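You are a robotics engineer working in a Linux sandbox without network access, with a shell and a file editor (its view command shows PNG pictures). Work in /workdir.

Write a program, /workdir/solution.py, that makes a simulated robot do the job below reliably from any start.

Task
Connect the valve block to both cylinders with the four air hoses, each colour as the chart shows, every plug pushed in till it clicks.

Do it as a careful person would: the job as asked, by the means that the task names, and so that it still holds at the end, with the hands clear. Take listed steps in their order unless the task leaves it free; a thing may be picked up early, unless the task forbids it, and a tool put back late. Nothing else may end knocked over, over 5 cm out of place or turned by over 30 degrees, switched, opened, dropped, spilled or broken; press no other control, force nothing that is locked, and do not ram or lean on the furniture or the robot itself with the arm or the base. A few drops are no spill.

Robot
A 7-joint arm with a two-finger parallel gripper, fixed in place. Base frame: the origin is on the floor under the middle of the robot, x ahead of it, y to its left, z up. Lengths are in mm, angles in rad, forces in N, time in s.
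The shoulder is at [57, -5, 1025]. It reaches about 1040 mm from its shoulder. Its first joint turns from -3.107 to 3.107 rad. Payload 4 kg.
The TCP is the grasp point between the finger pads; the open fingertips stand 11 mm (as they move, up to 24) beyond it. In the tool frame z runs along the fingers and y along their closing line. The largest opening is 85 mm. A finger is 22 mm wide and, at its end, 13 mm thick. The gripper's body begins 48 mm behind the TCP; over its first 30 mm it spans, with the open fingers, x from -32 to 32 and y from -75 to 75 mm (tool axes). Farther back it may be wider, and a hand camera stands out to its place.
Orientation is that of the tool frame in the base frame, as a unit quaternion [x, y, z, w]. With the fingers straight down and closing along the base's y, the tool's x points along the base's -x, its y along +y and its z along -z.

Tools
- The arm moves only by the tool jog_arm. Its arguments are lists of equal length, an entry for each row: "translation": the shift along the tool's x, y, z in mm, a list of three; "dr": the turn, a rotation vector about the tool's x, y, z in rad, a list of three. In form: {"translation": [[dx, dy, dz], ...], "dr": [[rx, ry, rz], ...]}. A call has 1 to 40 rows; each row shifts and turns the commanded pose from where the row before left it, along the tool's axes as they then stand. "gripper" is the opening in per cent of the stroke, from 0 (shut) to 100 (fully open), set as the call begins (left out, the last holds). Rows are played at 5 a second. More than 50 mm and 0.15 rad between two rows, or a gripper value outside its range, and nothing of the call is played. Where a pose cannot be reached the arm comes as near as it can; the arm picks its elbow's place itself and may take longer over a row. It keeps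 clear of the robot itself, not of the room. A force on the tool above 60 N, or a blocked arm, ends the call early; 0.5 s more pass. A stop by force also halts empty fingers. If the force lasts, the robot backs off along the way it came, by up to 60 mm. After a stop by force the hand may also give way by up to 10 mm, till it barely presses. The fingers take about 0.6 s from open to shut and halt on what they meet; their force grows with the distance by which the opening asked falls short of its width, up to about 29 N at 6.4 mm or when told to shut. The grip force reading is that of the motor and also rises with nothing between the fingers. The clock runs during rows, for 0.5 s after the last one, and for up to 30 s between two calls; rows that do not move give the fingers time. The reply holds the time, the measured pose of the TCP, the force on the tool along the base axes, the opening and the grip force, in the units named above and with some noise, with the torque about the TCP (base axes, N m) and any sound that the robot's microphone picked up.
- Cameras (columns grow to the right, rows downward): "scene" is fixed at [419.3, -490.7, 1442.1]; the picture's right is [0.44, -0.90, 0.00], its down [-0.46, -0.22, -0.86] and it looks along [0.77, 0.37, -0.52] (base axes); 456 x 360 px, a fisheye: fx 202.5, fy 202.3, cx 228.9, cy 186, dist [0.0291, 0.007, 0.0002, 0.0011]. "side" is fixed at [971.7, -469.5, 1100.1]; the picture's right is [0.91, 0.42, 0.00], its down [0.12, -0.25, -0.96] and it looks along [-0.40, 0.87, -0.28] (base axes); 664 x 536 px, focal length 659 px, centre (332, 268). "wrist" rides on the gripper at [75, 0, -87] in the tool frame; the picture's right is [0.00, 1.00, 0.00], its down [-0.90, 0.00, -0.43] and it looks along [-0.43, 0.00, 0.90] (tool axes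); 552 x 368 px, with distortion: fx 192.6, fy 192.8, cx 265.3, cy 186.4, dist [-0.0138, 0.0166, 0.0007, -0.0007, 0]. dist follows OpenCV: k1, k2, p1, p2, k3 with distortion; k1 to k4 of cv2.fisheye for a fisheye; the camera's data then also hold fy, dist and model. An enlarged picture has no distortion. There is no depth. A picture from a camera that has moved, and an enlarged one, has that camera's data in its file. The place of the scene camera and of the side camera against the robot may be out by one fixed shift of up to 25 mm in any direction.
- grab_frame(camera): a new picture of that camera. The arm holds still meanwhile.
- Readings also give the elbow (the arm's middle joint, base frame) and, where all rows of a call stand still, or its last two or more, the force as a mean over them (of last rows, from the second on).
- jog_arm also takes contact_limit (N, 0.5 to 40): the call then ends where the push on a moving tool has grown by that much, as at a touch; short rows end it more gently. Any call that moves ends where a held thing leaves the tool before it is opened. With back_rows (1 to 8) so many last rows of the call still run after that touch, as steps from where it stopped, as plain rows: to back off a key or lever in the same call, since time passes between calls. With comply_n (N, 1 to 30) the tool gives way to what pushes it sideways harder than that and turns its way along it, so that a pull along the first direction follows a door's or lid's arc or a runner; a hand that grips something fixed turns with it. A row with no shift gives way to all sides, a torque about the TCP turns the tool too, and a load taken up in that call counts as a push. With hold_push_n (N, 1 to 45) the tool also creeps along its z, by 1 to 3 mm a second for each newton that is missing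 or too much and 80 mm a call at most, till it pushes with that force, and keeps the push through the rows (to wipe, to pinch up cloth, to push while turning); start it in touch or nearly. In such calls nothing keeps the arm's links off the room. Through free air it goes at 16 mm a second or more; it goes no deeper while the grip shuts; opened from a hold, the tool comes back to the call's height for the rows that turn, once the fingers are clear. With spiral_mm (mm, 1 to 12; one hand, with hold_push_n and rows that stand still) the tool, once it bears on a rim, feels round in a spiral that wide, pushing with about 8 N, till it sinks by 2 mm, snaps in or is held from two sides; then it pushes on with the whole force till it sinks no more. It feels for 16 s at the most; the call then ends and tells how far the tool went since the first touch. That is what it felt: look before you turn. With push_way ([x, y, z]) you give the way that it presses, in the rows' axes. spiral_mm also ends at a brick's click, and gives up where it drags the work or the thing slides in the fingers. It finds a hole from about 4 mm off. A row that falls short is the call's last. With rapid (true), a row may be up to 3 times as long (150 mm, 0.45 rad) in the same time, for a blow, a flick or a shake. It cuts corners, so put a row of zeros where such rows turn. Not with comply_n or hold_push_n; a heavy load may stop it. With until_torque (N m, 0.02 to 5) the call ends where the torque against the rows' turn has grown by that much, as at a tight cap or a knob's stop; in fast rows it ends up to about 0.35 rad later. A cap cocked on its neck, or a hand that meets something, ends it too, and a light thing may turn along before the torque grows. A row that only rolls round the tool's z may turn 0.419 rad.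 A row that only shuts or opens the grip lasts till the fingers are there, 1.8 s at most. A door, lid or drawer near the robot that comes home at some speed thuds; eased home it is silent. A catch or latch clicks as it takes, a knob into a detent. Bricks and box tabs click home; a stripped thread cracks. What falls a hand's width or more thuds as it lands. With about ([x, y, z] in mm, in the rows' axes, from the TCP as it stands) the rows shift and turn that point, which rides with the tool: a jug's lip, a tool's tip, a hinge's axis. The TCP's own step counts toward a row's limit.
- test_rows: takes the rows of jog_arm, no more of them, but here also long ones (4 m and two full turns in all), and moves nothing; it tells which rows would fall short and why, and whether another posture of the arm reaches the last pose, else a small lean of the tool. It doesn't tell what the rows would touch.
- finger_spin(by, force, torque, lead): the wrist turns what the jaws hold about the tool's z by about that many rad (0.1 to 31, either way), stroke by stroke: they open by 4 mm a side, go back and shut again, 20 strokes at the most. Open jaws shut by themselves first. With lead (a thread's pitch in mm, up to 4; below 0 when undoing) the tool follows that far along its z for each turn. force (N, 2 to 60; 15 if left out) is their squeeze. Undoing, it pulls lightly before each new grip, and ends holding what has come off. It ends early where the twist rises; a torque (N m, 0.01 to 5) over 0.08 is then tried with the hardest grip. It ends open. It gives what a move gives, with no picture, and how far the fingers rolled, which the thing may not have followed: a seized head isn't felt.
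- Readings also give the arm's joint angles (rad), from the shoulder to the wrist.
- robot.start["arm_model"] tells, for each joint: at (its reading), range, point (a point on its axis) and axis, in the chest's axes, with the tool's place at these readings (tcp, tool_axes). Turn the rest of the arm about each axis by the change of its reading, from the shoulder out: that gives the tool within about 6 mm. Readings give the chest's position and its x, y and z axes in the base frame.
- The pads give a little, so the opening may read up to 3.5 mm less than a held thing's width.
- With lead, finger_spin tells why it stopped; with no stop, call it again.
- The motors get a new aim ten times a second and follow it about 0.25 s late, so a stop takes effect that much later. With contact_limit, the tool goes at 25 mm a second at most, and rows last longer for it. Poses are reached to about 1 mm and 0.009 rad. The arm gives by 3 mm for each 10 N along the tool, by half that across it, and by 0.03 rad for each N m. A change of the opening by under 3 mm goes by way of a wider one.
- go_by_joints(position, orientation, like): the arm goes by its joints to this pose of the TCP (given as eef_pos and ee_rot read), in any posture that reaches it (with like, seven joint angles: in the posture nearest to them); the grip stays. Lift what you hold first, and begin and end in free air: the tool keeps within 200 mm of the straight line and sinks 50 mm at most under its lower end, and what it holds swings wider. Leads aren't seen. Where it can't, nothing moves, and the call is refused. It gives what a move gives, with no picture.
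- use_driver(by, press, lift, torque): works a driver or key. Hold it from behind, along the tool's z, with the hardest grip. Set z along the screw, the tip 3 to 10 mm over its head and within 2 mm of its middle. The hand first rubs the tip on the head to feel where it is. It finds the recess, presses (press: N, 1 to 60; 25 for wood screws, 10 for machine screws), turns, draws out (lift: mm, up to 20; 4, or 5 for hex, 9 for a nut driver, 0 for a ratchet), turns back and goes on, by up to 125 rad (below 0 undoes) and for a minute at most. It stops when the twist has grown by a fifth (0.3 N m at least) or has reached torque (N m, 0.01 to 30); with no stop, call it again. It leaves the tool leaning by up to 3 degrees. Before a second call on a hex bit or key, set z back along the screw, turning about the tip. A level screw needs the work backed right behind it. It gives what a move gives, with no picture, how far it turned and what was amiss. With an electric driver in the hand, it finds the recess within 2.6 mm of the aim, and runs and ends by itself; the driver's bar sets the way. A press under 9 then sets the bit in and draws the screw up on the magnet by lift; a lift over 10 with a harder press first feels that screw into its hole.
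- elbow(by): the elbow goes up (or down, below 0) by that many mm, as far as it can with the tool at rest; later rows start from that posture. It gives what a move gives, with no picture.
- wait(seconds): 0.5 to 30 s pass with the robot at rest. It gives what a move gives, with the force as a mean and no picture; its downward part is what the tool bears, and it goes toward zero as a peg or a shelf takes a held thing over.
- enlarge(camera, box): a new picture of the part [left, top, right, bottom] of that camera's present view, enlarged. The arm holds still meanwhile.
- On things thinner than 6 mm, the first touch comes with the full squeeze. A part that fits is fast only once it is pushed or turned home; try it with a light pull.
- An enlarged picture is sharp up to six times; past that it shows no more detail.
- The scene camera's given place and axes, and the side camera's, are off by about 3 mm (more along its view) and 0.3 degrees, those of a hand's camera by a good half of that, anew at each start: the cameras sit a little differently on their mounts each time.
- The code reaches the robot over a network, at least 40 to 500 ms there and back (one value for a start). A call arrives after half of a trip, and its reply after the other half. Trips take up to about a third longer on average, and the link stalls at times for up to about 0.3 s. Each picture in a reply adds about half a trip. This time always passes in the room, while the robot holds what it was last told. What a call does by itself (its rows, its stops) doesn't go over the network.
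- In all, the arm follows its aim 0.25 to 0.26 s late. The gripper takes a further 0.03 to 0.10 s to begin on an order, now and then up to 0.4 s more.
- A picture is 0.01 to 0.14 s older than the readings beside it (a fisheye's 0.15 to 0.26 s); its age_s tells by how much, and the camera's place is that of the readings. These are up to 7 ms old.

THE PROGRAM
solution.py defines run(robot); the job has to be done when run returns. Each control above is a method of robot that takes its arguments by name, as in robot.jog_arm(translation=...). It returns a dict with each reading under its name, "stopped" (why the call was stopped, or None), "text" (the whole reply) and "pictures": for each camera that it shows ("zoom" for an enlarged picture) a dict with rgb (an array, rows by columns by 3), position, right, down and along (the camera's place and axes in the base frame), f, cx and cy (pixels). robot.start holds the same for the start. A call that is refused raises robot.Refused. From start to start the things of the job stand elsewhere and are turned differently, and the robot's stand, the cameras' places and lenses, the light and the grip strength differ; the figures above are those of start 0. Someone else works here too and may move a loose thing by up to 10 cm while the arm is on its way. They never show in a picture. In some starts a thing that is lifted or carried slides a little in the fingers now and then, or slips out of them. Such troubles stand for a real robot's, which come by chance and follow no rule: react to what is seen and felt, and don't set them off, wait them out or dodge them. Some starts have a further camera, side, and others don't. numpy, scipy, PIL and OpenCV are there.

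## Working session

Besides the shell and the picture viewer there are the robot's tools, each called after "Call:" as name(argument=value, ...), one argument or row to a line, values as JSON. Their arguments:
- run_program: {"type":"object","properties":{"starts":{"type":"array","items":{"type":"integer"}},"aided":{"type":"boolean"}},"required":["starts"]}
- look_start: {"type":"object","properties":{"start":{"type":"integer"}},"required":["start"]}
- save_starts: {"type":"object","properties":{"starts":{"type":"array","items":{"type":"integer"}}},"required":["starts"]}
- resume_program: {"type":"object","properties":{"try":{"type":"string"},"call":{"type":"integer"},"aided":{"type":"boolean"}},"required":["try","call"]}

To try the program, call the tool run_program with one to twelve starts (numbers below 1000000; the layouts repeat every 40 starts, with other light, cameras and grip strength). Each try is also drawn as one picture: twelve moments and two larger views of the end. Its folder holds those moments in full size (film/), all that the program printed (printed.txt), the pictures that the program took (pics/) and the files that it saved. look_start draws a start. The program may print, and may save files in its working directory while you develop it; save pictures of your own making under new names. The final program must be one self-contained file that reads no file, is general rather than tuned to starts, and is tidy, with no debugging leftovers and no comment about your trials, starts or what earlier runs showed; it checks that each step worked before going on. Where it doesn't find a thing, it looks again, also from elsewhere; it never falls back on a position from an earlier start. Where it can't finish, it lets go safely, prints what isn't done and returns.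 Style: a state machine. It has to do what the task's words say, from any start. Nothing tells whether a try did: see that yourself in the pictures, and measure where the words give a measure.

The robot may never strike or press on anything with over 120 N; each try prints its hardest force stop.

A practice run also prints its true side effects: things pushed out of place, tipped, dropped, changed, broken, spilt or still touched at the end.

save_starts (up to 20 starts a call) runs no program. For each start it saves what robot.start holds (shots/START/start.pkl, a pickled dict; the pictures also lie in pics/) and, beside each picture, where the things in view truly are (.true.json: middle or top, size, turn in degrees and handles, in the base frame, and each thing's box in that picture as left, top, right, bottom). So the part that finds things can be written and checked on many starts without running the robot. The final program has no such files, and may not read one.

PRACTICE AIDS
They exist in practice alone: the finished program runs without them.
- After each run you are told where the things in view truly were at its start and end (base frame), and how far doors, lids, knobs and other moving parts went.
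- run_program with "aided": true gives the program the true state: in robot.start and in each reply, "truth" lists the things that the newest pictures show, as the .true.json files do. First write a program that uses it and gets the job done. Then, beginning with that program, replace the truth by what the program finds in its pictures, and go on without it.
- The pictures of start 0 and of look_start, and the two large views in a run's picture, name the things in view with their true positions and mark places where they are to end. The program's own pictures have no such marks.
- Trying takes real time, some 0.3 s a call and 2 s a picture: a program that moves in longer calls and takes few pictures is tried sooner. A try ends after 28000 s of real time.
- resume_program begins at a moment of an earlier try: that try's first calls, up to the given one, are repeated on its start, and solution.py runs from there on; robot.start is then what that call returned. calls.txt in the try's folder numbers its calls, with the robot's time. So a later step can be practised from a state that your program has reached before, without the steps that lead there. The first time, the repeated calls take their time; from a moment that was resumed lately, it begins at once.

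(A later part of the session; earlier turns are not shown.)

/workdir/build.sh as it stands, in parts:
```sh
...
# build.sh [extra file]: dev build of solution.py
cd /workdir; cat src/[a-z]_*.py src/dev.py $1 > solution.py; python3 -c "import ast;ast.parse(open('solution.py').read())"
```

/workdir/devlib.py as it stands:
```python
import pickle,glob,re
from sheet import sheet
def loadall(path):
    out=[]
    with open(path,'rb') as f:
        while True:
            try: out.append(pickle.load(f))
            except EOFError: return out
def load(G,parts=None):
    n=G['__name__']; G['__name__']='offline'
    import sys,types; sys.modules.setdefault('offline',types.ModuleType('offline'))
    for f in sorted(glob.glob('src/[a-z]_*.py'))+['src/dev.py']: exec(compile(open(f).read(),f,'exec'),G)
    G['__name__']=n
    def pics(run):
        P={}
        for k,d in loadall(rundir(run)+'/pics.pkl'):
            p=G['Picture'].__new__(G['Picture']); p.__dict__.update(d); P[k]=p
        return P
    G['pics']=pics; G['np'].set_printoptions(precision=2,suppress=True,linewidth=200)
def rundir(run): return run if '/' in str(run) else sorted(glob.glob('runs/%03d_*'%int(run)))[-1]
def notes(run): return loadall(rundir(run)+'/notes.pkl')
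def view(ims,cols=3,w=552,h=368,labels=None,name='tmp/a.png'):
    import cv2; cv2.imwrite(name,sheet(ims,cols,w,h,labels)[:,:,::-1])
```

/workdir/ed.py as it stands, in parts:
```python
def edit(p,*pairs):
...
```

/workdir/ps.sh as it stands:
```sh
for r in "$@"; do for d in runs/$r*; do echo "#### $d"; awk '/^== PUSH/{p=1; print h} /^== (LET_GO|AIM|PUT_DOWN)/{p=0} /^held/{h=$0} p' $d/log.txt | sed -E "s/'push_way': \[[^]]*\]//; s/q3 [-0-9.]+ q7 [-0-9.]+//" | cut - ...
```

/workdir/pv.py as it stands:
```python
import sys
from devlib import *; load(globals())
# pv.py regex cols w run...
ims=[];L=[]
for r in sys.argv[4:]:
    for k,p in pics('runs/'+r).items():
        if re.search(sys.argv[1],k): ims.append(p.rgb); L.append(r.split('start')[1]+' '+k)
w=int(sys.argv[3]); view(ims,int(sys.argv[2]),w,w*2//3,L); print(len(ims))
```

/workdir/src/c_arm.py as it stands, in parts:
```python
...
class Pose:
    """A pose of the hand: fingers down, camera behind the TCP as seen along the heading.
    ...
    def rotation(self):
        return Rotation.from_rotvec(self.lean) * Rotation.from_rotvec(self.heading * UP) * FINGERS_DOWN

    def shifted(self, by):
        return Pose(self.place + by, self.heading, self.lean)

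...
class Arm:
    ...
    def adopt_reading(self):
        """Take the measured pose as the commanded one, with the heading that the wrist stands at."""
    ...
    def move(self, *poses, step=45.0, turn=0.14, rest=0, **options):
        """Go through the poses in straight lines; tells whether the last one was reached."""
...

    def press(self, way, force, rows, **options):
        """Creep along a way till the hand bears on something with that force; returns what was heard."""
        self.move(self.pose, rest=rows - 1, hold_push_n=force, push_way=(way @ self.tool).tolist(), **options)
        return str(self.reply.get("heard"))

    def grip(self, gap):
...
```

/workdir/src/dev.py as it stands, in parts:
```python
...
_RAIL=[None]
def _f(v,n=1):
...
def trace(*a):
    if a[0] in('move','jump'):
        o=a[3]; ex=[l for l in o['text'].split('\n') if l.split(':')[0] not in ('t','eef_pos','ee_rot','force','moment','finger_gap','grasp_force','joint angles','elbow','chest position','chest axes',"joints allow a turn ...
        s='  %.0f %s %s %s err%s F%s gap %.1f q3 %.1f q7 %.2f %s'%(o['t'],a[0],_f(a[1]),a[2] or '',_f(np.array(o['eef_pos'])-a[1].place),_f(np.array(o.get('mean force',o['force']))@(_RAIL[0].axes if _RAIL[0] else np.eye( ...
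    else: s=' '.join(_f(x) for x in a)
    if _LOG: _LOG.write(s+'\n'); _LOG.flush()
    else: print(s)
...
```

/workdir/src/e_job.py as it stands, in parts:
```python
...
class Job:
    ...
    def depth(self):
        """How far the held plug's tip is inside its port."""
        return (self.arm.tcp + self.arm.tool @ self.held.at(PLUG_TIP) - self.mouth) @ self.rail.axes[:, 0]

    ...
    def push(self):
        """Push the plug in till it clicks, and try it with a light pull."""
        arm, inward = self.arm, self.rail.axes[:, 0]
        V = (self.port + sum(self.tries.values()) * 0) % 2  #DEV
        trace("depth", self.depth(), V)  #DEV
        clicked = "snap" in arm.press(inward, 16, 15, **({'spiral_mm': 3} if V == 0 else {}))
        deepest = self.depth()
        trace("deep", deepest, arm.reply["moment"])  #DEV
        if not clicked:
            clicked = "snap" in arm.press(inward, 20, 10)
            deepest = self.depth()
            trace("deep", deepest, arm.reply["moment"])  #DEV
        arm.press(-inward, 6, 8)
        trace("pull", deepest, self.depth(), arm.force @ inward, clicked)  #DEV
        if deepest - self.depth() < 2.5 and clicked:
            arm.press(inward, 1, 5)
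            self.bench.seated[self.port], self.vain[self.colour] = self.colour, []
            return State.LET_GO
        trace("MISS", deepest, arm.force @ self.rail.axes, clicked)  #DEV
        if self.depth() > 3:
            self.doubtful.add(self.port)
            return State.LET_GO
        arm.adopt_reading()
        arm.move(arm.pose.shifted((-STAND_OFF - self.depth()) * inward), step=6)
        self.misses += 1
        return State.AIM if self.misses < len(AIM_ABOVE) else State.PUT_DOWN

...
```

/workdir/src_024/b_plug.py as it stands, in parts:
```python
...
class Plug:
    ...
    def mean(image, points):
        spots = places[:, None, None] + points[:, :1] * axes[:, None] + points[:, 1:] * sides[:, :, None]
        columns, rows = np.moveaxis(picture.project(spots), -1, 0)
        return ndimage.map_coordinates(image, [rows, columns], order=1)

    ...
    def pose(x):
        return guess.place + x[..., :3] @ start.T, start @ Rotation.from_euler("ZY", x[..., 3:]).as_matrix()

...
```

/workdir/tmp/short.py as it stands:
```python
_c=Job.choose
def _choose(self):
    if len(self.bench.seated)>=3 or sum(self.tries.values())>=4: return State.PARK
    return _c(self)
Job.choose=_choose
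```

```bash
cd /workdir && bash ps.sh 025_start36 025_start22; python3 ls.py -a 025; python3 pv.py "held|seat" 4 450 025_start30 025_start36
```

```text
#### runs/025_start36
held [-1.0 -0.0 20.6] [-100.0 -0.3 0.9] 0.21
== PUSH yellow 4
depth -3.49 0
  165 move P([-37.0 -22.6 61.9] 0 l0.01) {'hold_push_n': 16, , 'spiral_mm': 3} err[16.0 0.2 -0.4] F[-8.1 -0.3 -0.8] gap 14.6  the tool went since the first touch: [5.1, 0.2, 1.1] | stopped in row 15: it sank and bears again, or is held from two sides; the commanded pose is now the measured one
deep 10.48 (0.00 -0.11 0.02)
  167 move P([-21.1 -22.4 61.4] -0 l0.06) {'hold_push_n': 20, } err[0.9 0.1 0.0] F[-17.7 0.5 6.1] gap 14.6  
deep 10.73 (-0.04 0.13 0.01)
  170 move P([-21.1 -22.4 61.4] -0 l0.06) {'hold_push_n': 6, } err[-0.1 -0.1 -0.6] F[2.8 0.1 -2.4] gap 14.6  
pull 10.73 10.57 2.78 False
MISS 10.73 [2.8 0.1 -2.4] False
held [-1.0 -0.0 20.6] [-100.0 -0.3 0.9] 0.21
== PUSH yellow 4
depth 6.70 0
  208 move P([-27.3 -23.0 57.5] 0 l0.00) {'hold_push_n': 16, , 'spiral_mm': 3} err[7.4 -0.2 0.8] F[-8.1 1.9 1.5] gap 15.0  the tool went since the first touch: [6.9, 0.0, 0.9] | heard: snap | stopped in row 15: it sank and bears again, or is held from two sides; the commanded pose is now the measured one
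deep 13.82 (0.00 0.00 0.01)
  210 move P([-19.9 -23.2 58.3] 1 l0.05) {'hold_push_n': 6, } err[-0.2 0.0 -0.1] F[5.7 1.0 -0.0] gap 15.0  
pull 13.82 13.73 5.71 True
  211 move P([-19.9 -23.2 58.3] 1 l0.05) {'hold_push_n': 1, } err[0.0 0.0 0.1] F[-1.5 0.7 1.0] gap 15.0  
#### runs/025_start22
held [0.5 2.2 20.3] [-99.9 -0.8 3.7] 0.21
== PUSH yellow 4
depth -4.34 0
  103 move P([-37.3 -23.9 60.4] -0 l0.04) {'hold_push_n': 16, , 'spiral_mm': 3} err[16.4 -0.4 -1.7] F[-7.9 -0.1 0.3] gap 14.7  the tool went since the first touch: [5.0, 0.3, -1.5] | stopped in row 15: it sank and bears again, or is held from two sides; the commanded pose is now the measured one
deep 10.57 (-0.02 -0.03 0.01)
  106 move P([-20.9 -24.3 58.7] 1 l0.06) {'hold_push_n': 20, } err[5.8 0.2 -0.4] F[-15.9 1.6 4.9] gap 14.7  heard: snap
deep 15.89 (0.03 0.12 -0.04)
  108 move P([-20.9 -24.3 58.7] 1 l0.06) {'hold_push_n': 6, } err[3.5 -0.1 -1.1] F[2.4 0.5 -3.0] gap 14.7  
pull 15.89 14.15 2.37 True
  109 move P([-20.9 -24.3 58.7] 1 l0.06) {'hold_push_n': 1, } err[3.6 -0.2 -0.9] F[-2.0 1.3 -0.3] gap 14.7  
held [0.9 1.9 17.8] [-99.5 -0.1 10.1] 0.17
== PUSH yellow 0
depth -4.14 0
  161 move P([-37.0 216.4 57.2] 0 l0.10) {'hold_push_n': 16, , 'spiral_mm': 3} err[17.9 -0.2 2.8] F[-6.3 -0.5 1.4] gap 14.7  the tool went since the first touch: [9.8, 0.0, 1.0] | heard: snap | stopped in row 15: it sank and bears again, or is held from two sides; the commanded pose is now the measured one
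deep 13.07 (-0.01 -0.05 0.01)
  164 move P([-19.1 216.2 60.0] 0 l0.06) {'hold_push_n': 6, } err[-0.2 0.2 -0.2] F[5.4 0.1 -2.1] gap 14.7  
pull 13.07 12.99 5.45 True
  165 move P([-19.1 216.2 60.0] 0 l0.06) {'hold_push_n': 1, } err[-0.1 0.1 0.0] F[-1.4 -0.1 0.2] gap 14.7  
held [-0.4 1.7 18.0] [-99.7 -0.8 7.8] 0.24
== PUSH red 2
depth -4.24 0
  234 move P([-38.2 67.1 58.7] -0 l0.08) {'hold_push_n': 16, , 'spiral_mm': 3} err[16.0 -0.1 -1.7] F[-8.0 0.1 0.2] gap 14.9  the tool went since the first touch: [3.2, -0.2, -1.2] | stopped in row 15: it sank and bears again, or is held from two sides; the commanded pose is now the measured one
deep 11.03 (0.00 -0.01 0.04)
  237 move P([-22.1 67.1 57.0] 1 l0.06) {'hold_push_n': 20, } err[4.8 0.1 0.2] F[-16.5 1.6 5.0] gap 14.9  heard: snap
deep 15.39 (0.04 0.22 -0.04)
  239 move P([-22.1 67.1 57.0] 1 l0.06) {'hold_push_n': 6, } err[2.7 0.2 -0.8] F[2.2 0.7 -1.7] gap 14.9  
pull 15.39 13.85 2.16 True
  240 move P([-22.1 67.1 57.0] 1 l0.06) {'hold_push_n': 1, } err[2.8 0.1 -0.6] F[-1.2 1.6 -0.0] gap 14.9  
# 025_start19 t 251 3 tries
   t51 y0 [-139.2 278.4 8.4] h176 s-1 m0.11 g29/15 c0.00 l0.08 H ok15.0
   t118 y4 [-108.0 -27.7 9.0] h-65 s-0 m0.10 g29/15 c0.00 l0.10 C ok15.2
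   t179 r1 [-45.0 -267.0 6.4] h179 s0 m0.09 g29/15 c0.00 l0.10 H ok15.6
   t248
# 025_start22 t 246 3 tries
   t42 y4 [-130.9 356.7 7.5] h151 s-0 m0.09 g29/15 c0.00 l0.10 H ok15.9
   t112 y0 [-126.7 176.4 8.8] h50 s-1 m0.08 g29/15 c0.00 l0.09 C ok13.1
   t168 r2 [-102.2 -161.6 6.2] h-149 s0 m0.09 g29/15 c0.00 l0.11 H ok15.4
   t243
# 025_start30 t 230 3 tries
   t50 y4 [-181.5 253.4 9.3] h-162 s-2 m0.11 g29/15 c0.00 l0.07 H !PUT_DOWN held [-4.2 0.1 22.4] [-100.0 -0.4 -2.3] 0.23
   t100 y4 [-52.3 -20.0 8.3] h-14 s-6 m0.11 g29/15 c0.00 H ok11.0 !MISS 10.98 [2.8 -2.6 -5.5] False held [0.8 0.2 18.7] [-100.0 -0.1 1.0] 0.19
   t182 I 4:-9 !REGRASP ok13.9
   t227
# 025_start36 t 218 3 tries
   t49 y4 [-67.2 373.6 8.1] h-173 s-1 m0.11 g29/15 c0.00 l0.09 H !PUT_DOWN held [-3.9 -0.2 22.1] [-100.0 -0.8 1.3] 0.24
   t98 y4 [-56.5 -19.2 7.4] h-15 s-5 m0.12 g29/15 c0.00 l0.01 H ok10.7 !MISS 10.73 [2.8 0.1 -2.4] False held [-1.0 -0.0 20.6] [-100.0 -0.3 0.9] 0.21
   t173 I 4:-7 !REGRASP ok13.8
   t215
8
```

View /workdir/tmp/a.png

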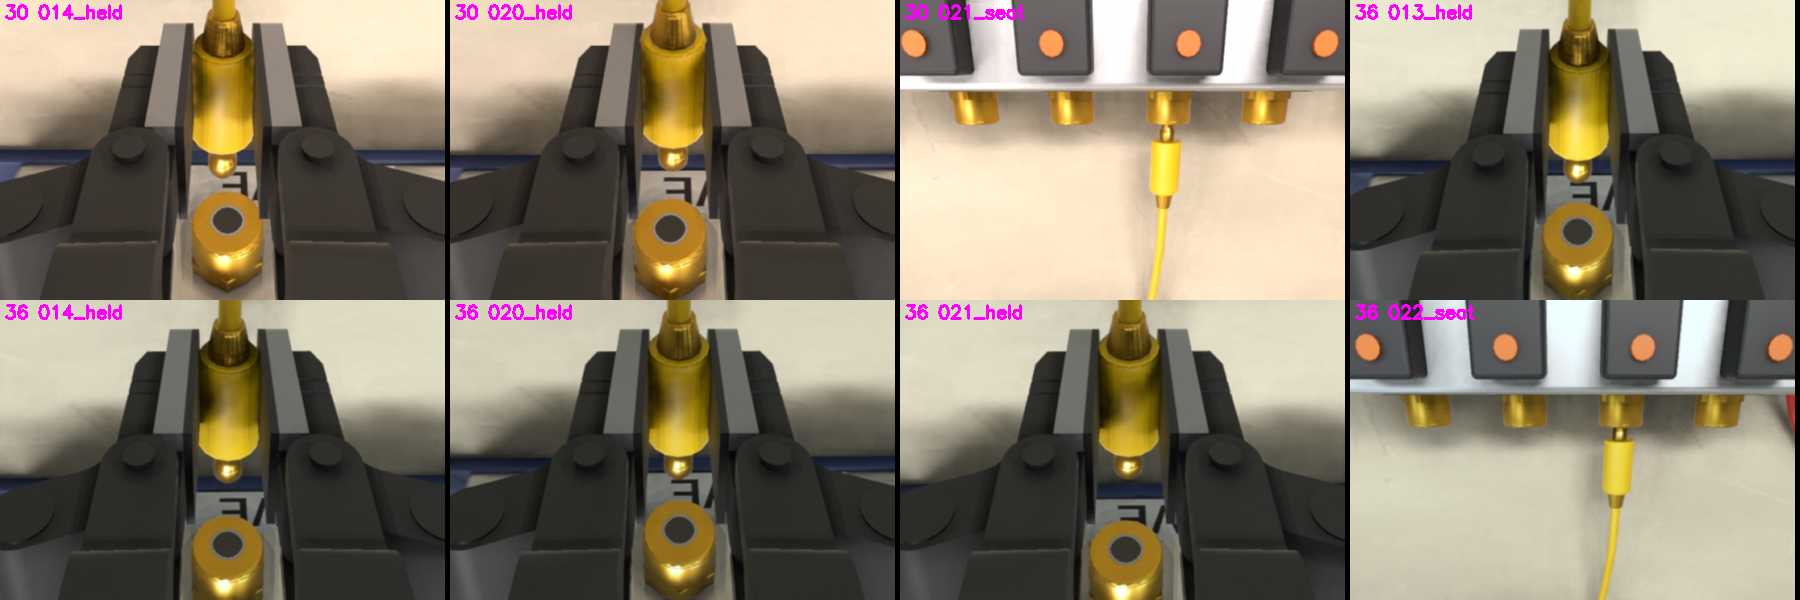

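```bash
cd /workdir && ls runs/024_start19 && sed -n 45,52p runs/024_start19/calls.txt | cut -c1-600
```

```text
calls.txt
film
film.png
log.txt
notes.pkl
pics
pics.pkl
printed.txt
solution.py
45 104.7 s enlarge
46 106.7 s jog_arm
47 108.0 s jog_arm
48 109.2 s jog_arm
49 110.5 s jog_arm
50 112.5 s jog_arm
51 114.2 s jog_arm
52 115.8 s jog_arm
```

```bash
cd /workdir && python3 - <<'E'
from ed import edit
edit('src/dev.py',
("""        s='  %.0f %s""","""        A=_RAIL[0].axes if _RAIL[0] else np.eye(3)
        if 'hold_push_n' in a[2] or a[2].get('contact_limit') in(10,20):
            ex.insert(0,'rot%s M%s'%(_f(100*(Rotation.from_quat(o['ee_rot'])*Pose(0,_RAIL[0].heading).rotation.inv()).as_rotvec()@A,0),_f(100*np.array(o['moment'])@A,0)))
        a=list(a); a[2]={k:v for k,v in a[2].items() if k!='push_way'}
        s='  %.0f %s"""))
edit('src/c_arm.py',
("""    def press(self, way, force, rows, **options):
        \"\"\"Creep along a way till the hand bears on something with that force; returns what was heard.\"\"\"
        self.move(self.pose, rest=rows - 1, hold_push_n=force, push_way=(way @ self.tool).tolist(), **options)
        return str(self.reply.get("heard"))
""","""    def press(self, way, force, pitches, **options):
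        \"\"\"Bear on something with a force while the hand tips by these steps; tells whether a click was heard.\"\"\"
        self.reply = self.robot.jog_arm(translation=[[0, 0, 0]] * len(pitches), dr=[[0, pitch, 0] for pitch in pitches],
                                        hold_push_n=force, push_way=(way @ self.tool).tolist(), **options)
        trace("move", self.pose, dict(hold_push_n=force, **options), self.reply)  #DEV
        self.adopt_reading()
        return "snap" in str(self.reply.get("heard"))
"""))
edit('src/e_job.py',
(("        V = (self.port","        trace(\"pull\""),
"""        V = (self.port + self.port // 2) % 2  #DEV
        trace("depth", self.depth(), V, arm.pose)  #DEV
        if V == 0:
            clicked = arm.press(inward, 16, [0] * 15, spiral_mm=3)
        else:
            arm.move(arm.pose.shifted((9 - self.depth()) * inward), step=2.5, rest=2, contact_limit=10)
            clicked = "snap" in str(arm.reply.get("heard"))
        trace("deep", self.depth())  #DEV
        for force in (12, 14, 17):
            if clicked or self.depth() < 3:
                break
            clicked = arm.press(inward, force, [0] * 4 + [-0.02] * 5 + [0.02] * 5, about=self.held.place.tolist())
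            trace("deep", self.depth())  #DEV
        deepest = self.depth()
        arm.press(-inward, 7, [0] * 10)
"""),
("arm.press(inward, 1, 5)","arm.press(inward, 1, [0] * 5)"),
("        arm.adopt_reading()\n",""))
E
sed -i 's/>=3 or sum(self.tries.values())>=4/>=6 or sum(self.tries.values())>=10/' tmp/short.py; ./build.sh tmp/short.py; python3 -c "
from scipy.spatial.transform import Rotation as R
F=R.from_quat([0,1,0,0]); print((F*R.from_rotvec([0,-0.1,0])).apply([0,0,1]))"
```

```text
[ 0.09983342  0.         -0.99500417]
```

Call:
run_program(
  starts=[19,30,36,22],
)

```text
start 19: the program ran to its end; ended at 503 s after 222 calls; force stops 0; side effects: none; picture: runs/026_start19/film.png
truly, at the start (base frame, mm): red air hose middle [510.0, -414.0, 743.0]; red plug middle [401.0, -342.0, 747.0], turned -91.0 degrees; red plug middle [400.0, -392.0, 747.0], turned -91.0 degrees; blue air hose middle [529.0, 169.0, 744.0]; blue plug middle [404.0, 197.0, 747.0], turned -96.0 degrees; blue plug middle [399.0, 147.0, 747.0], turned -96.0 degrees; yellow air hose middle [431.0, 187.0, 743.0]; yellow plug middle [306.0, 204.0, 747.0], turned -94.0 degrees; yellow plug middle [303.0, 154.0, 747.0], turned -94.0 degrees; green air hose middle [388.0, -581.0, 743.0]; green plug middle [296.0, -489.0, 747.0], turned -124.0 degrees; green plug middle [268.0, -530.0, 747.0], turned -124.0 degrees; hose chart middle [642.0, -158.0, 873.0], turned -92.0 degrees
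truly, at the end (base frame, mm): red air hose middle [325.0, 29.0, 763.0]; red plug middle [440.0, -51.0, 780.0], turned 90.0 degrees; red plug middle [439.0, 42.0, 780.0], turned 90.0 degrees; blue air hose middle [509.0, 186.0, 744.0]; blue plug middle [377.0, 208.0, 748.0], turned -95.0 degrees; blue plug middle [387.0, 142.0, 748.0], turned -93.0 degrees; yellow air hose middle [329.0, -28.0, 760.0]; yellow plug middle [439.0, -143.0, 780.0], turned 89.0 degrees; yellow plug middle [439.0, 98.0, 780.0], turned 91.0 degrees; green air hose middle [320.0, -232.0, 759.0]; green plug middle [438.0, -189.0, 780.0], turned 90.0 degrees; green plug middle [438.0, -282.0, 780.0], turned 90.0 degrees; hose chart middle [642.0, -158.0, 873.0], turned -92.0 degrees
Not done: yellow hose to GRIPPER OPEN, yellow hose to VALVE 3, red hose to GRIPPER SHUT, red hose to VALVE 1, green hose to VALVE 4, green hose to STAGE UP, blue hose to VALVE 2, blue hose to STAGE DOWN
[2, 3, 2]

start 30: the program ran to its end; ended at 564 s after 258 calls; force stops 0; side effects: none; picture: runs/026_start30/film.png
truly, at the start (base frame, mm): red air hose middle [615.0, 305.0, 743.0]; red plug middle [510.0, 320.0, 747.0], turned -25.0 degrees; red plug middle [555.0, 298.0, 747.0], turned -25.0 degrees; blue air hose middle [144.0, 725.0, 743.0]; blue plug middle [18.0, 693.0, 747.0], turned -66.0 degrees; blue plug middle [36.0, 656.0, 747.0], turned -67.0 degrees; yellow air hose middle [206.0, 625.0, 743.0]; yellow plug middle [128.0, 524.0, 747.0], turned -27.0 degrees; yellow plug middle [169.0, 497.0, 747.0], turned -25.0 degrees; green air hose middle [755.0, 195.0, 743.0]; green plug middle [640.0, 132.0, 747.0], turned -50.0 degrees; green plug middle [672.0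, 93.0, 747.0], turned -50.0 degrees
truly, at the end (base frame, mm): red air hose middle [291.0, 500.0, 758.0]; red plug middle [315.0, 586.0, 780.0], turned 135.0 degrees; red plug middle [381.0, 521.0, 781.0], turned -45.0 degrees; blue air hose middle [144.0, 725.0, 743.0]; blue plug middle [18.0, 693.0, 747.0], turned -66.0 degrees; blue plug middle [36.0, 656.0, 747.0], turned -67.0 degrees; yellow air hose middle [283.0, 464.0, 759.0]; yellow plug middle [446.0, 456.0, 779.0], turned 135.0 degrees; yellow plug middle [277.0, 627.0, 780.0], turned 136.0 degrees; green air hose middle [423.0, 302.0, 760.0]; green plug middle [545.0, 358.0, 780.0], turned 135.0 degrees; green plug middle [479.0, 423.0, 780.0], turned 135.0 degrees; hose chart middle [683.0, 587.0, 873.0], turned -55.0 degrees
Not done: yellow hose to GRIPPER OPEN, yellow hose to VALVE 3, red hose to GRIPPER SHUT, red hose to VALVE 1, green hose to VALVE 4, green hose to STAGE UP, blue hose to VALVE 2, blue hose to STAGE DOWN
[2, 4, 2]

start 36: the program ran to its end; ended at 442 s after 186 calls; force stops 0; side effects: none; picture: runs/026_start36/film.png
truly, at the start (base frame, mm): red air hose middle [478.0, -132.0, 771.0]; red plug middle [365.0, -158.0, 747.0], turned -76.0 degrees; red plug middle [380.0, -208.0, 747.0], turned -74.0 degrees; blue air hose middle [627.0, 508.0, 743.0]; blue plug middle [499.0, 534.0, 747.0], turned -90.0 degrees; blue plug middle [499.0, 484.0, 747.0], turned -91.0 degrees; yellow air hose middle [555.0, 393.0, 743.0]; yellow plug middle [425.0, 402.0, 747.0], turned -83.0 degrees; yellow plug middle [431.0, 352.0, 747.0], turned -83.0 degrees; green air hose middle [466.0, -290.0, 743.0]; green plug middle [336.0, -276.0, 747.0],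 turned -86.0 degrees; green plug middle [340.0, -326.0, 747.0], turned -86.0 degrees
truly, at the end (base frame, mm): red air hose middle [364.0, 138.0, 772.0]; red plug middle [488.0, 99.0, 780.0], turned 89.0 degrees; red plug middle [488.0, 192.0, 780.0], turned 91.0 degrees; blue air hose middle [627.0, 508.0, 743.0]; blue plug middle [499.0, 534.0, 747.0], turned -90.0 degrees; blue plug middle [499.0, 484.0, 747.0], turned -91.0 degrees; yellow air hose middle [379.0, 128.0, 759.0]; yellow plug middle [489.0, 7.0, 780.0], turned 90.0 degrees; yellow plug middle [490.0, 248.0, 780.0], turned 90.0 degrees; green air hose middle [362.0, -86.0, 760.0]; green plug middle [488.0, -132.0, 780.0], turned 90.0 degrees; green plug middle [487.0, -39.0, 780.0], turned 90.0 degrees; hose chart middle [748.0, -50.0, 873.0], turned -86.0 degrees
Not done: yellow hose to GRIPPER OPEN, yellow hose to VALVE 3, red hose to GRIPPER SHUT, red hose to VALVE 1, green hose to VALVE 4, green hose to STAGE UP, blue hose to VALVE 2, blue hose to STAGE DOWN
[2, 2, 2]

start 22: the program ran to its end; ended at 406 s after 189 calls; force stops 0; side effects: none; picture: runs/026_start22/film.png
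truly, at the start (base frame, mm): red air hose middle [431.0, -195.0, 743.0]; red plug middle [342.0, -132.0, 747.0], turned -59.0 degrees; red plug middle [368.0, -175.0, 747.0], turned -59.0 degrees; blue air hose middle [548.0, 498.0, 743.0]; blue plug middle [419.0, 515.0, 747.0], turned -87.0 degrees; blue plug middle [422.0, 465.0, 747.0], turned -87.0 degrees; yellow air hose middle [423.0, 331.0, 743.0]; yellow plug middle [315.0, 392.0, 747.0], turned -119.0 degrees; yellow plug middle [291.0, 349.0, 747.0], turned -119.0 degrees; green air hose middle [396.0, -314.0, 743.0]; green plug middle [286.0, -243.0, 747.0], turned -112.0 degrees; green plug middle [267.0, -290.0, 747.0], turned -112.0 degrees
truly, at the end (base frame, mm): red air hose middle [321.0, 201.0, 753.0]; red plug middle [438.0, 99.0, 780.0], turned 90.0 degrees; red plug middle [352.0, 307.0, 748.0], turned -145.0 degrees; blue air hose middle [548.0, 498.0, 743.0]; blue plug middle [419.0, 515.0, 747.0], turned -87.0 degrees; blue plug middle [422.0, 465.0, 747.0], turned -87.0 degrees; yellow air hose middle [329.0, 122.0, 759.0]; yellow plug middle [439.0, 7.0, 780.0], turned 90.0 degrees; yellow plug middle [440.0, 248.0, 780.0], turned 91.0 degrees; green air hose middle [396.0, -314.0, 743.0]; green plug middle [286.0, -243.0, 747.0], turned -112.0 degrees; green plug middle [267.0, -290.0, 747.0], turned -112.0 degrees; hose chart middle [690.0, 3.0, 873.0], turned -95.0 degrees
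Not done: yellow hose to VALVE 3, red hose to GRIPPER SHUT, red hose to VALVE 1, green hose to VALVE 4, green hose to STAGE UP, blue hose to VALVE 2, blue hose to STAGE DOWN
[2, 10]
```

```bash
cd /workdir && W=200 bash ps.sh 026_start19 026_start36 | sed -E "s/'about': \[[^]]*\]/ROCK/; s/move P\([^)]*\)//; s/err\[[^]]*\]//; s/'hold_push_n'/hp/" | grep -v "hp: 1}"; python3 ls.py -a 026
```

```text
#### runs/026_start19
held [-3.3 -1.6 21.1] [-100.0 -0.5 1.7] 0.17
== PUSH yellow 0
depth -4.45 0 P([-39.3 220.1 60.9] 0 l0.02)
  115  {hp: 16, 'spiral_mm': 3}  F[-8.0 0.3 0.2] gap 14.5  rot[-5 4 3] M[-1 -2 -2] | the tool went since the first touch: [4.7, -0.3, -0
deep 10.07
  119  {hp: 12, ROCK}  F[-10.4 2.3 2.0] gap 14.5  rot[-5 5 3] M[0 5 2]
deep 12.24
  122  {hp: 14, ROCK}  F[-14.3 1.9 0.4] gap 14.5  rot[-5 5 3] M[3 10 -11
deep 15.71
  125  {hp: 7}  F[5.7 1.0 -6.9] gap 14.5  rot[-4 3 3] M[1 4 -1]
pull 15.71 15.11 5.66 True
held [1.1 -1.8 21.1] [-100.0 -0.3 2.4] 0.24
== PUSH yellow 4
depth -3.83 0 P([-34.5 -20.5 62.4] 0 l0.02)
  182  {hp: 16, 'spiral_mm': 3}  F[-8.3 0.4 1.4] gap 14.8  rot[0 3 0] M[-2 -2 -2] | the tool went since the first touch: [4.9, -0.4, 0.4
deep 10.26
  185  {hp: 12, ROCK}  F[-11.9 1.8 3.2] gap 14.8  rot[1 5 0] M[3 -4 -2]
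deep 11.98
  189  {hp: 14, ROCK}  F[-14.1 -0.4 2.1] gap 14.8  rot[1 5 0] M[-2 0 2] |
deep 15.74
  192  {hp: 7}  F[5.8 -0.5 -6.6] gap 14.8  rot[1 3 0] M[-1 -12 0]
pull 15.74 15.54 5.78 True
held [-1.9 -2.1 19.5] [-99.9 -0.5 4.6] 0.23
== PUSH red 1
depth -4.34 1 P([-38.8 164.3 61.7] 0 l0.05)
  252  {'contact_limit': 10}  F[-4.0 1.4 -1.6] gap 15.2  rot[-0 -4 0] M[3 12 3]
deep 6.30
  256  {hp: 12, ROCK}  F[-10.2 0.1 0.0] gap 15.2  rot[-0 -4 1] M[5 9 -1]
deep 14.48
  259  {hp: 14, ROCK}  F[-12.9 1.7 -1.3] gap 15.2  rot[0 -3 1] M[4 9 -2] 
deep 15.70
  262  {hp: 7}  F[5.4 -0.4 -7.5] gap 15.2  rot[0 -5 0] M[-1 4 -3]
pull 15.70 14.54 5.36 True
held [-1.0 -1.8 20.5] [-99.7 0.0 7.5] 0.24
== PUSH red 2
depth -3.82 1 P([-38.7 71.2 62.4] -0 l0.08)
  363  {'contact_limit': 10}  F[-2.8 -0.3 -1.8] gap 14.9  rot[-0 -7 -0] M[1 8 2]
deep 6.10
  366  {hp: 12, ROCK}  F[-10.5 0.2 0.3] gap 14.9  rot[0 -7 0] M[2 4 2] 
deep 16.19
  369  {hp: 7}  F[6.0 -1.0 -8.0] gap 14.9  rot[-0 -9 0] M[-7 3 -4]
pull 16.19 15.70 5.96 True
held [-0.2 -2.1 17.1] [-99.8 0.2 6.0] 0.18
== PUSH green 5
depth -4.08 1 P([-37.4 -67.2 58.0] -360 l0.06)
  429  {'contact_limit': 10}  F[-3.0 -0.0 0.9] gap 14.9  rot[-0 -6 0] M[-1 0 0]
deep 7.39
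  432  {hp: 12, ROCK}  F[-11.6 -0.1 3.5] gap 14.9  rot[1 -5 0] M[2 
deep 14.35
  435  {hp: 7}  F[5.6 -0.2 -3.5] gap 14.9  rot[-0 -6 0] M[-0 -2 0]
pull 14.35 12.23 5.61 True
held [-0.1 -2.1 15.7] [-99.5 -0.7 10.0] 0.16
== PUSH green 6
depth -3.96 1 P([-37.8 -160.3 55.7] -360 l0.10)
  489  {'contact_limit': 10}  F[-3.2 0.3 0.9] gap 14.6  rot[0 -9 0] M[-1 3 2]
deep 6.37
  493  {hp: 12, ROCK}  F[-8.6 1.1 4.1] gap 14.6  rot[0 -9 -0] M[3 4
deep 12.81
  495  {hp: 7}  F[6.1 -0.7 -1.9] gap 14.6  rot[-0 -10 0] M[1 -2 -2]
pull 12.81 11.24 6.15 True
#### runs/026_start36
held [-1.0 -0.7 18.4] [-99.9 -0.1 5.0] 0.23
== PUSH yellow 4
depth -4.15 0 P([-37.3 -22.5 60.2] 0 l0.05)
  105  {hp: 16, 'spiral_mm': 3}  F[-7.7 0.4 0.1] gap 14.6  rot[-1 0 2] M[-1 4 -4] | the tool went since the first touch: [3.5, -0.6, -2.
deep 11.11
  108  {hp: 12, ROCK}  F[-11.3 0.6 3.9] gap 14.6  rot[-2 1 2] M[3 18 2] |
deep 14.93
  111  {hp: 7}  F[6.3 0.0 -2.4] gap 14.6  rot[-1 -1 2] M[1 -2 -1]
pull 14.93 14.72 6.26 True
held [1.0 -0.3 18.3] [-99.8 0.7 6.1] 0.20
== PUSH yellow 0
depth -3.71 0 P([-35.9 217.8 59.1] -0 l0.06)
  178  {hp: 16, 'spiral_mm': 3}  F[-7.2 -0.4 -0.3] gap 14.9  rot[6 -3 -2] M[2 6 7] | the tool went since the first touch: [7.0, -0.6, -1
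deep 15.45
  180  {hp: 7}  F[6.5 1.2 -2.6] gap 14.9  rot[6 -4 -2] M[3 -6 5]
pull 15.45 15.34 6.53 True
held [-0.7 -0.4 18.1] [-99.6 -0.4 8.6] 0.28
== PUSH red 2
depth -3.77 1 P([-37.9 69.4 58.6] 0 l0.09)
  243  {'contact_limit': 10}  F[-4.3 -0.1 -0.2] gap 14.8  rot[-0 -8 -0] M[1 9 2]
deep 6.12
  246  {hp: 12, ROCK}  F[-10.9 0.8 0.9] gap 14.8  rot[-0 -7 1] M[3 8 -5] |
deep 15.48
  249  {hp: 7}  F[5.7 -0.2 -4.3] gap 14.8  rot[0 -9 0] M[-0 -3 -1]
pull 15.48 13.47 5.71 True
held [0.2 -0.4 18.8] [-99.6 0.4 8.8] 0.27
== PUSH red 1
depth -3.99 1 P([-36.8 162.4 59.1] -360 l0.09)
  298  {'contact_limit': 10}  F[-2.7 -0.5 1.1] gap 14.7  rot[0 -8 0] M[-3 6 -3]
deep 8.24
  302  {hp: 12, ROCK}  F[-11.7 -0.1 2.6] gap 14.7  rot[-0 -7 0] M[-1 1 0
deep 15.58
  304  {hp: 7}  F[5.6 0.6 -4.5] gap 14.7  rot[0 -9 0] M[-0 -1 3]
pull 15.58 13.32 5.56 True
held [-0.3 -0.5 16.9] [-99.3 0.5 11.6] 0.23
== PUSH green 5
depth -4.55 1 P([-37.0 -69.5 58.0] -360 l0.12)
  368  {'contact_limit': 10}  F[-3.6 -0.1 0.9] gap 14.9  rot[0 -11 -0] M[1 5 0]
deep 7.82
  371  {hp: 12, ROCK}  F[-8.6 -0.4 1.6] gap 14.9  rot[0 -11 1] M[-1 
deep 13.12
  374  {hp: 7}  F[5.9 0.1 -4.4] gap 14.9  rot[-0 -12 1] M[1 4 2]
pull 13.12 10.99 5.85 True
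held [-0.9 -0.5 17.3] [-99.5 -0.5 9.9] 0.23
== PUSH green 6
depth -4.09 1 P([-38.3 -161.2 57.2] -360 l0.10)
  429  {'contact_limit': 10}  F[-3.0 -0.7 -1.3] gap 15.1  rot[-0 -9 -0] M[-2 10 -3]
deep 7.67
  432  {hp: 12, ROCK}  F[-10.9 -0.5 -0.3] gap 15.1  rot[0 -9 -0] M
deep 14.67
  435  {hp: 7}  F[5.7 -0.3 -6.2] gap 15.1  rot[-0 -10 0] M[-1 7 -4]
pull 14.67 12.24 5.71 True
# 026_start19 t 503 7 tries
   t55 y0 [-139.1 277.7 8.5] h176 s-1 m0.11 g29/15 c0.00 l0.08 H ok15.7
   t130 y4 [-114.7 -28.8 9.5] h-68 s-1 m0.10 g29/15 c0.00 l0.09 C ok15.7
   t196 r1 [-44.7 -268.0 6.6] h179 s0 m0.09 g29/15 c0.00 l0.11 H ok15.7
   t267 r2 [-142.0 4.4 8.1] h-40 s-4 m0.10 g14/4 c2.61 l0.08 .touch !SHIFT P([-161.3 80.6 25.3] -76 l0.08)
   t308 r2 [-141.0 -14.6 7.3] h-42 s0 m0.10 g28/15 c0.02 l0.10 C ok16.2
   t374 g5 [-149.1 -369.0 6.6] h146 s0 m0.09 g29/15 c0.00 l0.11 H ok14.3
   t439 g6 [-107.2 -198.5 7.4] h-73 s0 m0.09 g29/15 c0.00 l0.10 C ok12.8
   t500
# 026_start22 t 406 6 tries
   t42 y4 [-130.4 357.3 7.2] h151 s-0 m0.09 g29/15 c0.00 l0.10 H ok15.9
   t116 y0 [-128.2 171.0 8.6] h49 s-1 m0.09 g29/15 c0.00 l0.09 C ok13.0
   t175 r2 [-101.7 -160.3 6.6] h-149 s0 m0.09 g29/15 c0.00 l0.11 H ok14.8 !MISS 14.82 [5.2 0.2 -7.1] True held [0.5 1.6 17.7] [-99.7 -0.8 8.0] 0.22
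   t245 I 0:-2 2:-4 !REGRASP ok13.1 !MISS 13.09 [4.9 -1.3 0.1] False held [0.5 1.6 17.7] [-99.7 -0.8 8.0] 0.22
   t299 I 0:-2 2:-3 !REGRASP ok13.7 !MISS 13.73 [4.6 -3.2 0.3] False held [0.5 1.6 17.7] [-99.7 -0.8 8.0] 0.22
   t351 I 0:-2 2:-3 !REGRASP ok13.4 !MISS 13.40 [4.4 -0.4 0.5] False held [0.5 1.6 17.7] [-99.7 -0.8 8.0] 0.22
   t403
# 026_start30 t 564 8 tries
   t48 y4 [-181.3 254.1 9.0] h-162 s-1 m0.11 g29/15 c0.00 l0.08 H ok15.8
   t126 y0 [-88.1 190.4 8.5] h49 s-0 m0.11 g29/15 c0.00 l0.09 C ok15.6
   t204 r1 [-57.2 -161.1 6.0] h-161 s0 m0.11 g29/15 c0.15 H ok15.2
   t272 r2 [-37.8 -31.7 4.2] h-105 s0 m0.00 g18/4 c2.75 !SHIFT P([-129.9 86.2 24.5] -131 l0.00) !stop
   t332 r2 [-77.0 -46.9 4.2] h-157 s0 m0.00 g14/4 c4.25 .touch !SHIFT P([-88.0 -15.1 28.3] -52 l0.00) !stop
   t370 r2 [-112.3 -55.5 11.1] h173 s-20 m0.14 g29/15 c0.00 C ok18.3
   t430 g5 [-102.4 -438.7 5.2] h175 s1 m0.10 g29/15 c0.00 l0.12 H ok12.7
   t500 g6 [-59.8 -275.1 7.4] h-39 s-0 m0.11 g29/15 c0.00 l0.10 C ok15.1
   t561
# 026_start36 t 442 6 tries
   t48 y4 [-66.8 373.9 8.0] h-173 s-1 m0.11 g29/15 c0.00 l0.09 H ok14.9
   t115 y0 [-143.8 204.5 8.1] h65 s-1 m0.11 g29/15 c0.00 l0.08 C ok15.4
   t185 r2 [-128.8 -185.9 5.8] h-166 s0 m0.12 g29/15 c0.00 l0.11 H ok15.5
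   t253 r1 [-147.9 284.0 6.6] h75 s4 m0.11 g29/15 c0.00 l0.17 C ok15.6
   t308 g5 [-152.9 -354.2 6.3] h-176 s0 m0.10 g29/15 c0.00 l0.11 H ok13.1
   t378 g6 [-108.0 -285.0 6.9] h-54 s0 m0.12 g29/15 c0.00 l0.10 C ok14.7
   t439
```

```bash
cd /workdir && cat > zreal.py <<'E'
import sys,re,glob,numpy as np
V=lambda k,x:[float(v) for v in re.search(k+r'\[(.*?)\]',x).group(1).split()]
R=[]
for r in [d for a in sys.argv[1:] for d in sorted(glob.glob('runs/'+a+'*'))]:
    if r.endswith('024_start35'): continue
    L=open(r+'/log.txt').read().split('\n');prev=''; g=None
    for i,l in enumerate(L):
        if "'gripper': 0" in l: g=(V(r'P\(',l)[2]+V('err',l)[2], float(re.search(r' l([\d.]+)\)',l).group(1)))
        if l.startswith('== PUSH') and prev.startswith('== AIM'):
            hl=[x for x in L[max(0,i-12):i] if x.startswith('held')]
            j=i+1;M=[]
            while not L[j].startswith(('pull','MISS','==')):
                if L[j].startswith('  '): M.append(L[j])
                j+=1
            if len(M)>2:
              m=M[1]; P=np.array(V(r'P\(',m))+V('err',m); h=V('held ',hl[-1]); p=float(hl[-1].split('[')[2].split()[2].rstrip(']'))/100
              R.append(['yrgb'.index(l.split()[2][0]),int(l.split()[3]),h[0],h[2],p,P[2]-40.5+h[0]*-np.sin(max(p,0)),g[0]-7.5,g[1],int(r.split('start')[1])])
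        if l.startswith('=='): prev=l
R=np.array(R); np.set_printoptions(precision=2,suppress=True,linewidth=200)
print('col port x z p zreal zgrasp lean')
for c in range(4): print(R[R[:,0]==c].mean(0),R[R[:,0]==c].std(0)[2:])
for lo in range(13,22): 
    m=(R[:,3]>=lo)&(R[:,3]<lo+1)
    if m.any(): print(m.sum(),R[m].mean(0))
print(np.corrcoef(R[:,2:8].T))
E
python3 zreal.py 023 024; sed -n 1,216p src/b_plug.py | grep -n "def fit_plug" -A62
```

```text
col port x z p zreal zgrasp lean
[ 0.    2.   -0.02 18.05  0.05 18.25 18.7   0.08 24.2 ] [ 1.82  1.21  0.04  0.9   4.73  0.02 10.11]
[ 1.    1.5  -0.14 17.85  0.08 17.94 18.15  0.1  24.  ] [1.65 1.13 0.03 1.07 0.81 0.06 9.9 ]
[ 2.    5.48  0.66 17.08  0.11 17.66 18.41  0.11 23.82] [ 1.2   1.17  0.03  1.09  0.84  0.01 10.09]
[ 3.    5.04  0.51 16.66  0.1  17.14 18.29  0.08 24.02] [1.24 1.26 0.05 1.13 1.16 0.03 9.8 ]
1 [ 2.    5.    0.9  13.8   0.12 14.99 17.9   0.12 28.  ]
6 [ 2.67  5.33  1.1  14.6   0.11 15.26 17.52  0.04 22.5 ]
20 [ 2.4   5.6   1.19 15.48  0.12 16.17 17.97  0.09 21.35]
36 [ 1.56  3.58  0.57 16.49  0.1  17.17 18.06  0.08 25.81]
54 [ 1.61  3.46  0.   17.52  0.08 17.93 18.37  0.09 23.72]
45 [ 1.2   3.04  0.22 18.39  0.07 18.46 18.33  0.1  23.71]
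15 [ 0.8   1.93 -0.66 19.27  0.05 19.04 20.55  0.11 23.87]
3 [ 0.    1.33 -1.07 20.33  0.01 19.48 17.63  0.06 30.33]
1 [ 0.    0.   -2.8  21.5   0.02 19.74 17.3   0.1  30.  ]
[[ 1.   -0.32  0.24 -0.26 -0.16  0.18]
 [-0.32  1.   -0.45  0.87  0.18  0.23]
 [ 0.24 -0.45  1.   -0.38 -0.01  0.1 ]
 [-0.26  0.87 -0.38  1.    0.19  0.28]
 [-0.16  0.18 -0.01  0.19  1.   -0.1 ]
 [ 0.18  0.23  0.1   0.28 -0.1   1.  ]]
112:def fit_plug(picture, scores, guess, doubt):
113-    """Fit a plug's outline to the picture: a random search for the best contrast, then onto the edges.
114-
115-    doubt is how far the guess may be off: along, sideways, upward, in heading and in slope.
116-    """
117-    start, doubt = frame_of(guess.axis), np.array(doubt)
118-    scale = (guess.place - picture.origin) @ picture.axes[:, 2] / picture.matrix[0, 0]
119-    own, brass = (np.clip((scores[colour] - 0.25) / 0.45, 0, 1) for colour in (guess.colour, "yellow"))
120-
121-    def pose(x):
122-        return guess.place + x[..., :3] @ start.T, start @ Rotation.from_euler("ZY", x[..., 3:]).as_matrix()
123-
124-    def pixels(x):
125-        place, frame = pose(x)
126-        return picture.project(place[..., None, :] + outline @ np.swapaxes(frame, -1, -2))
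127-
128-    def contrast(trials, reach):
129-        spots, across = pixels(trials), reach / scale * normals
130-        blurred = (cv2.GaussianBlur(image, (0, 0), 0.5 * reach / scale) for image in (own, brass))
131-        return np.where(sleeve, *(sample(image, spots - across) - sample(image, spots + across) for image in blurred))
132-
133-    random, results = np.random.default_rng(0), []
134-    for width, coarse in ((0.3, 1.0), (0.7, 1.8), (1.0, 3.0)):
135-        x, spread = np.zeros(5), np.diag(width * doubt) ** 2
136-        for reach in np.maximum(np.linspace(coarse, 0.4, 10), 0.8):
137-            outline, normals, sleeve = plug_outline(picture, *pose(x))
138-            trials = random.multivariate_normal(x, spread, 400)
139-            cost = 0.003 * np.sum((trials / doubt) ** 2, axis=1) - contrast(trials, reach).mean(1)
140-            best = trials[np.argsort(cost)[:30]]
141-            x, spread = best.mean(0), 2 * np.cov(best.T)
142-        results.append((cost.min() + 0.005 * np.sum((x / doubt) ** 2), x))
143-    x = min(results, key=lambda result: result[0])[1]
144-    for span in (0.9, 0.6):
145-        outline, normals, sleeve = plug_outline(picture, *pose(x))
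146-        edges, trust = sharpest_edges(picture, pixels(x), normals, max(span / scale, 2))
147-        trust *= np.clip(contrast(x[None], 1.2)[0] / 0.6, 0, 1)
148-        x = least_squares(lambda y: np.append(scale * trust * np.sum((pixels(y) - edges) * normals, axis=1), 0.5 * y / doubt),
149-                          x, loss="cauchy", f_scale=0.25, x_scale=doubt, max_nfev=25).x
150-    place, frame = pose(x)
151-    return Plug(guess.colour, place, frame[:, 0], float(1 - contrast(x[None], 1.2).mean()))
152-
153-
154-def plug_in_port(picture, scores, rail, port, colour):
155-    """The plug of this colour that sticks in a port, from where its sleeve begins; None if there is none."""
156-    along, across = np.arange(-56, 0, 0.5), np.arange(-10, 10.1, 0.5)
157-    spots = rail.ports[port] + patch(along, across) @ rail.axes[:, :2].T
158-    widths = 0.5 * np.sum(sample(scores[colour], picture.project(spots).reshape(len(along), -1, 2)) > 0.45, axis=1)
159-    thick = np.clip((widths - 10.5) / 3, 0, 1)
160-    first = max(range(12, 76), key=lambda k: thick[k:k + 12].mean() - thick[k - 12:k].mean() + thick[k:k + 36].mean())
161-    if widths[first:first + 36].mean() < 8:
162-        return None
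163-    return Plug(colour, rail.ports[port] + (along[first] - SLEEVE[0][0]) * rail.axes[:, 0], rail.axes[:, 0])
164-
165-
166-# ---------------------------------------------------------------- the chart and the hoses
167-
168-def locate_chart(picture, scores):
169-    """The direction in which all four colours show close together."""
170-    near = [ndimage.gaussian_filter((score > 0.55).astype(float), 14) for score in scores.values()]
171-    return picture.rays(np.unravel_index(np.argmax(np.min(near, axis=0)), near[0].shape)[::-1])[0]
172-
173-
174-def read_wiring(picture, rail):
```

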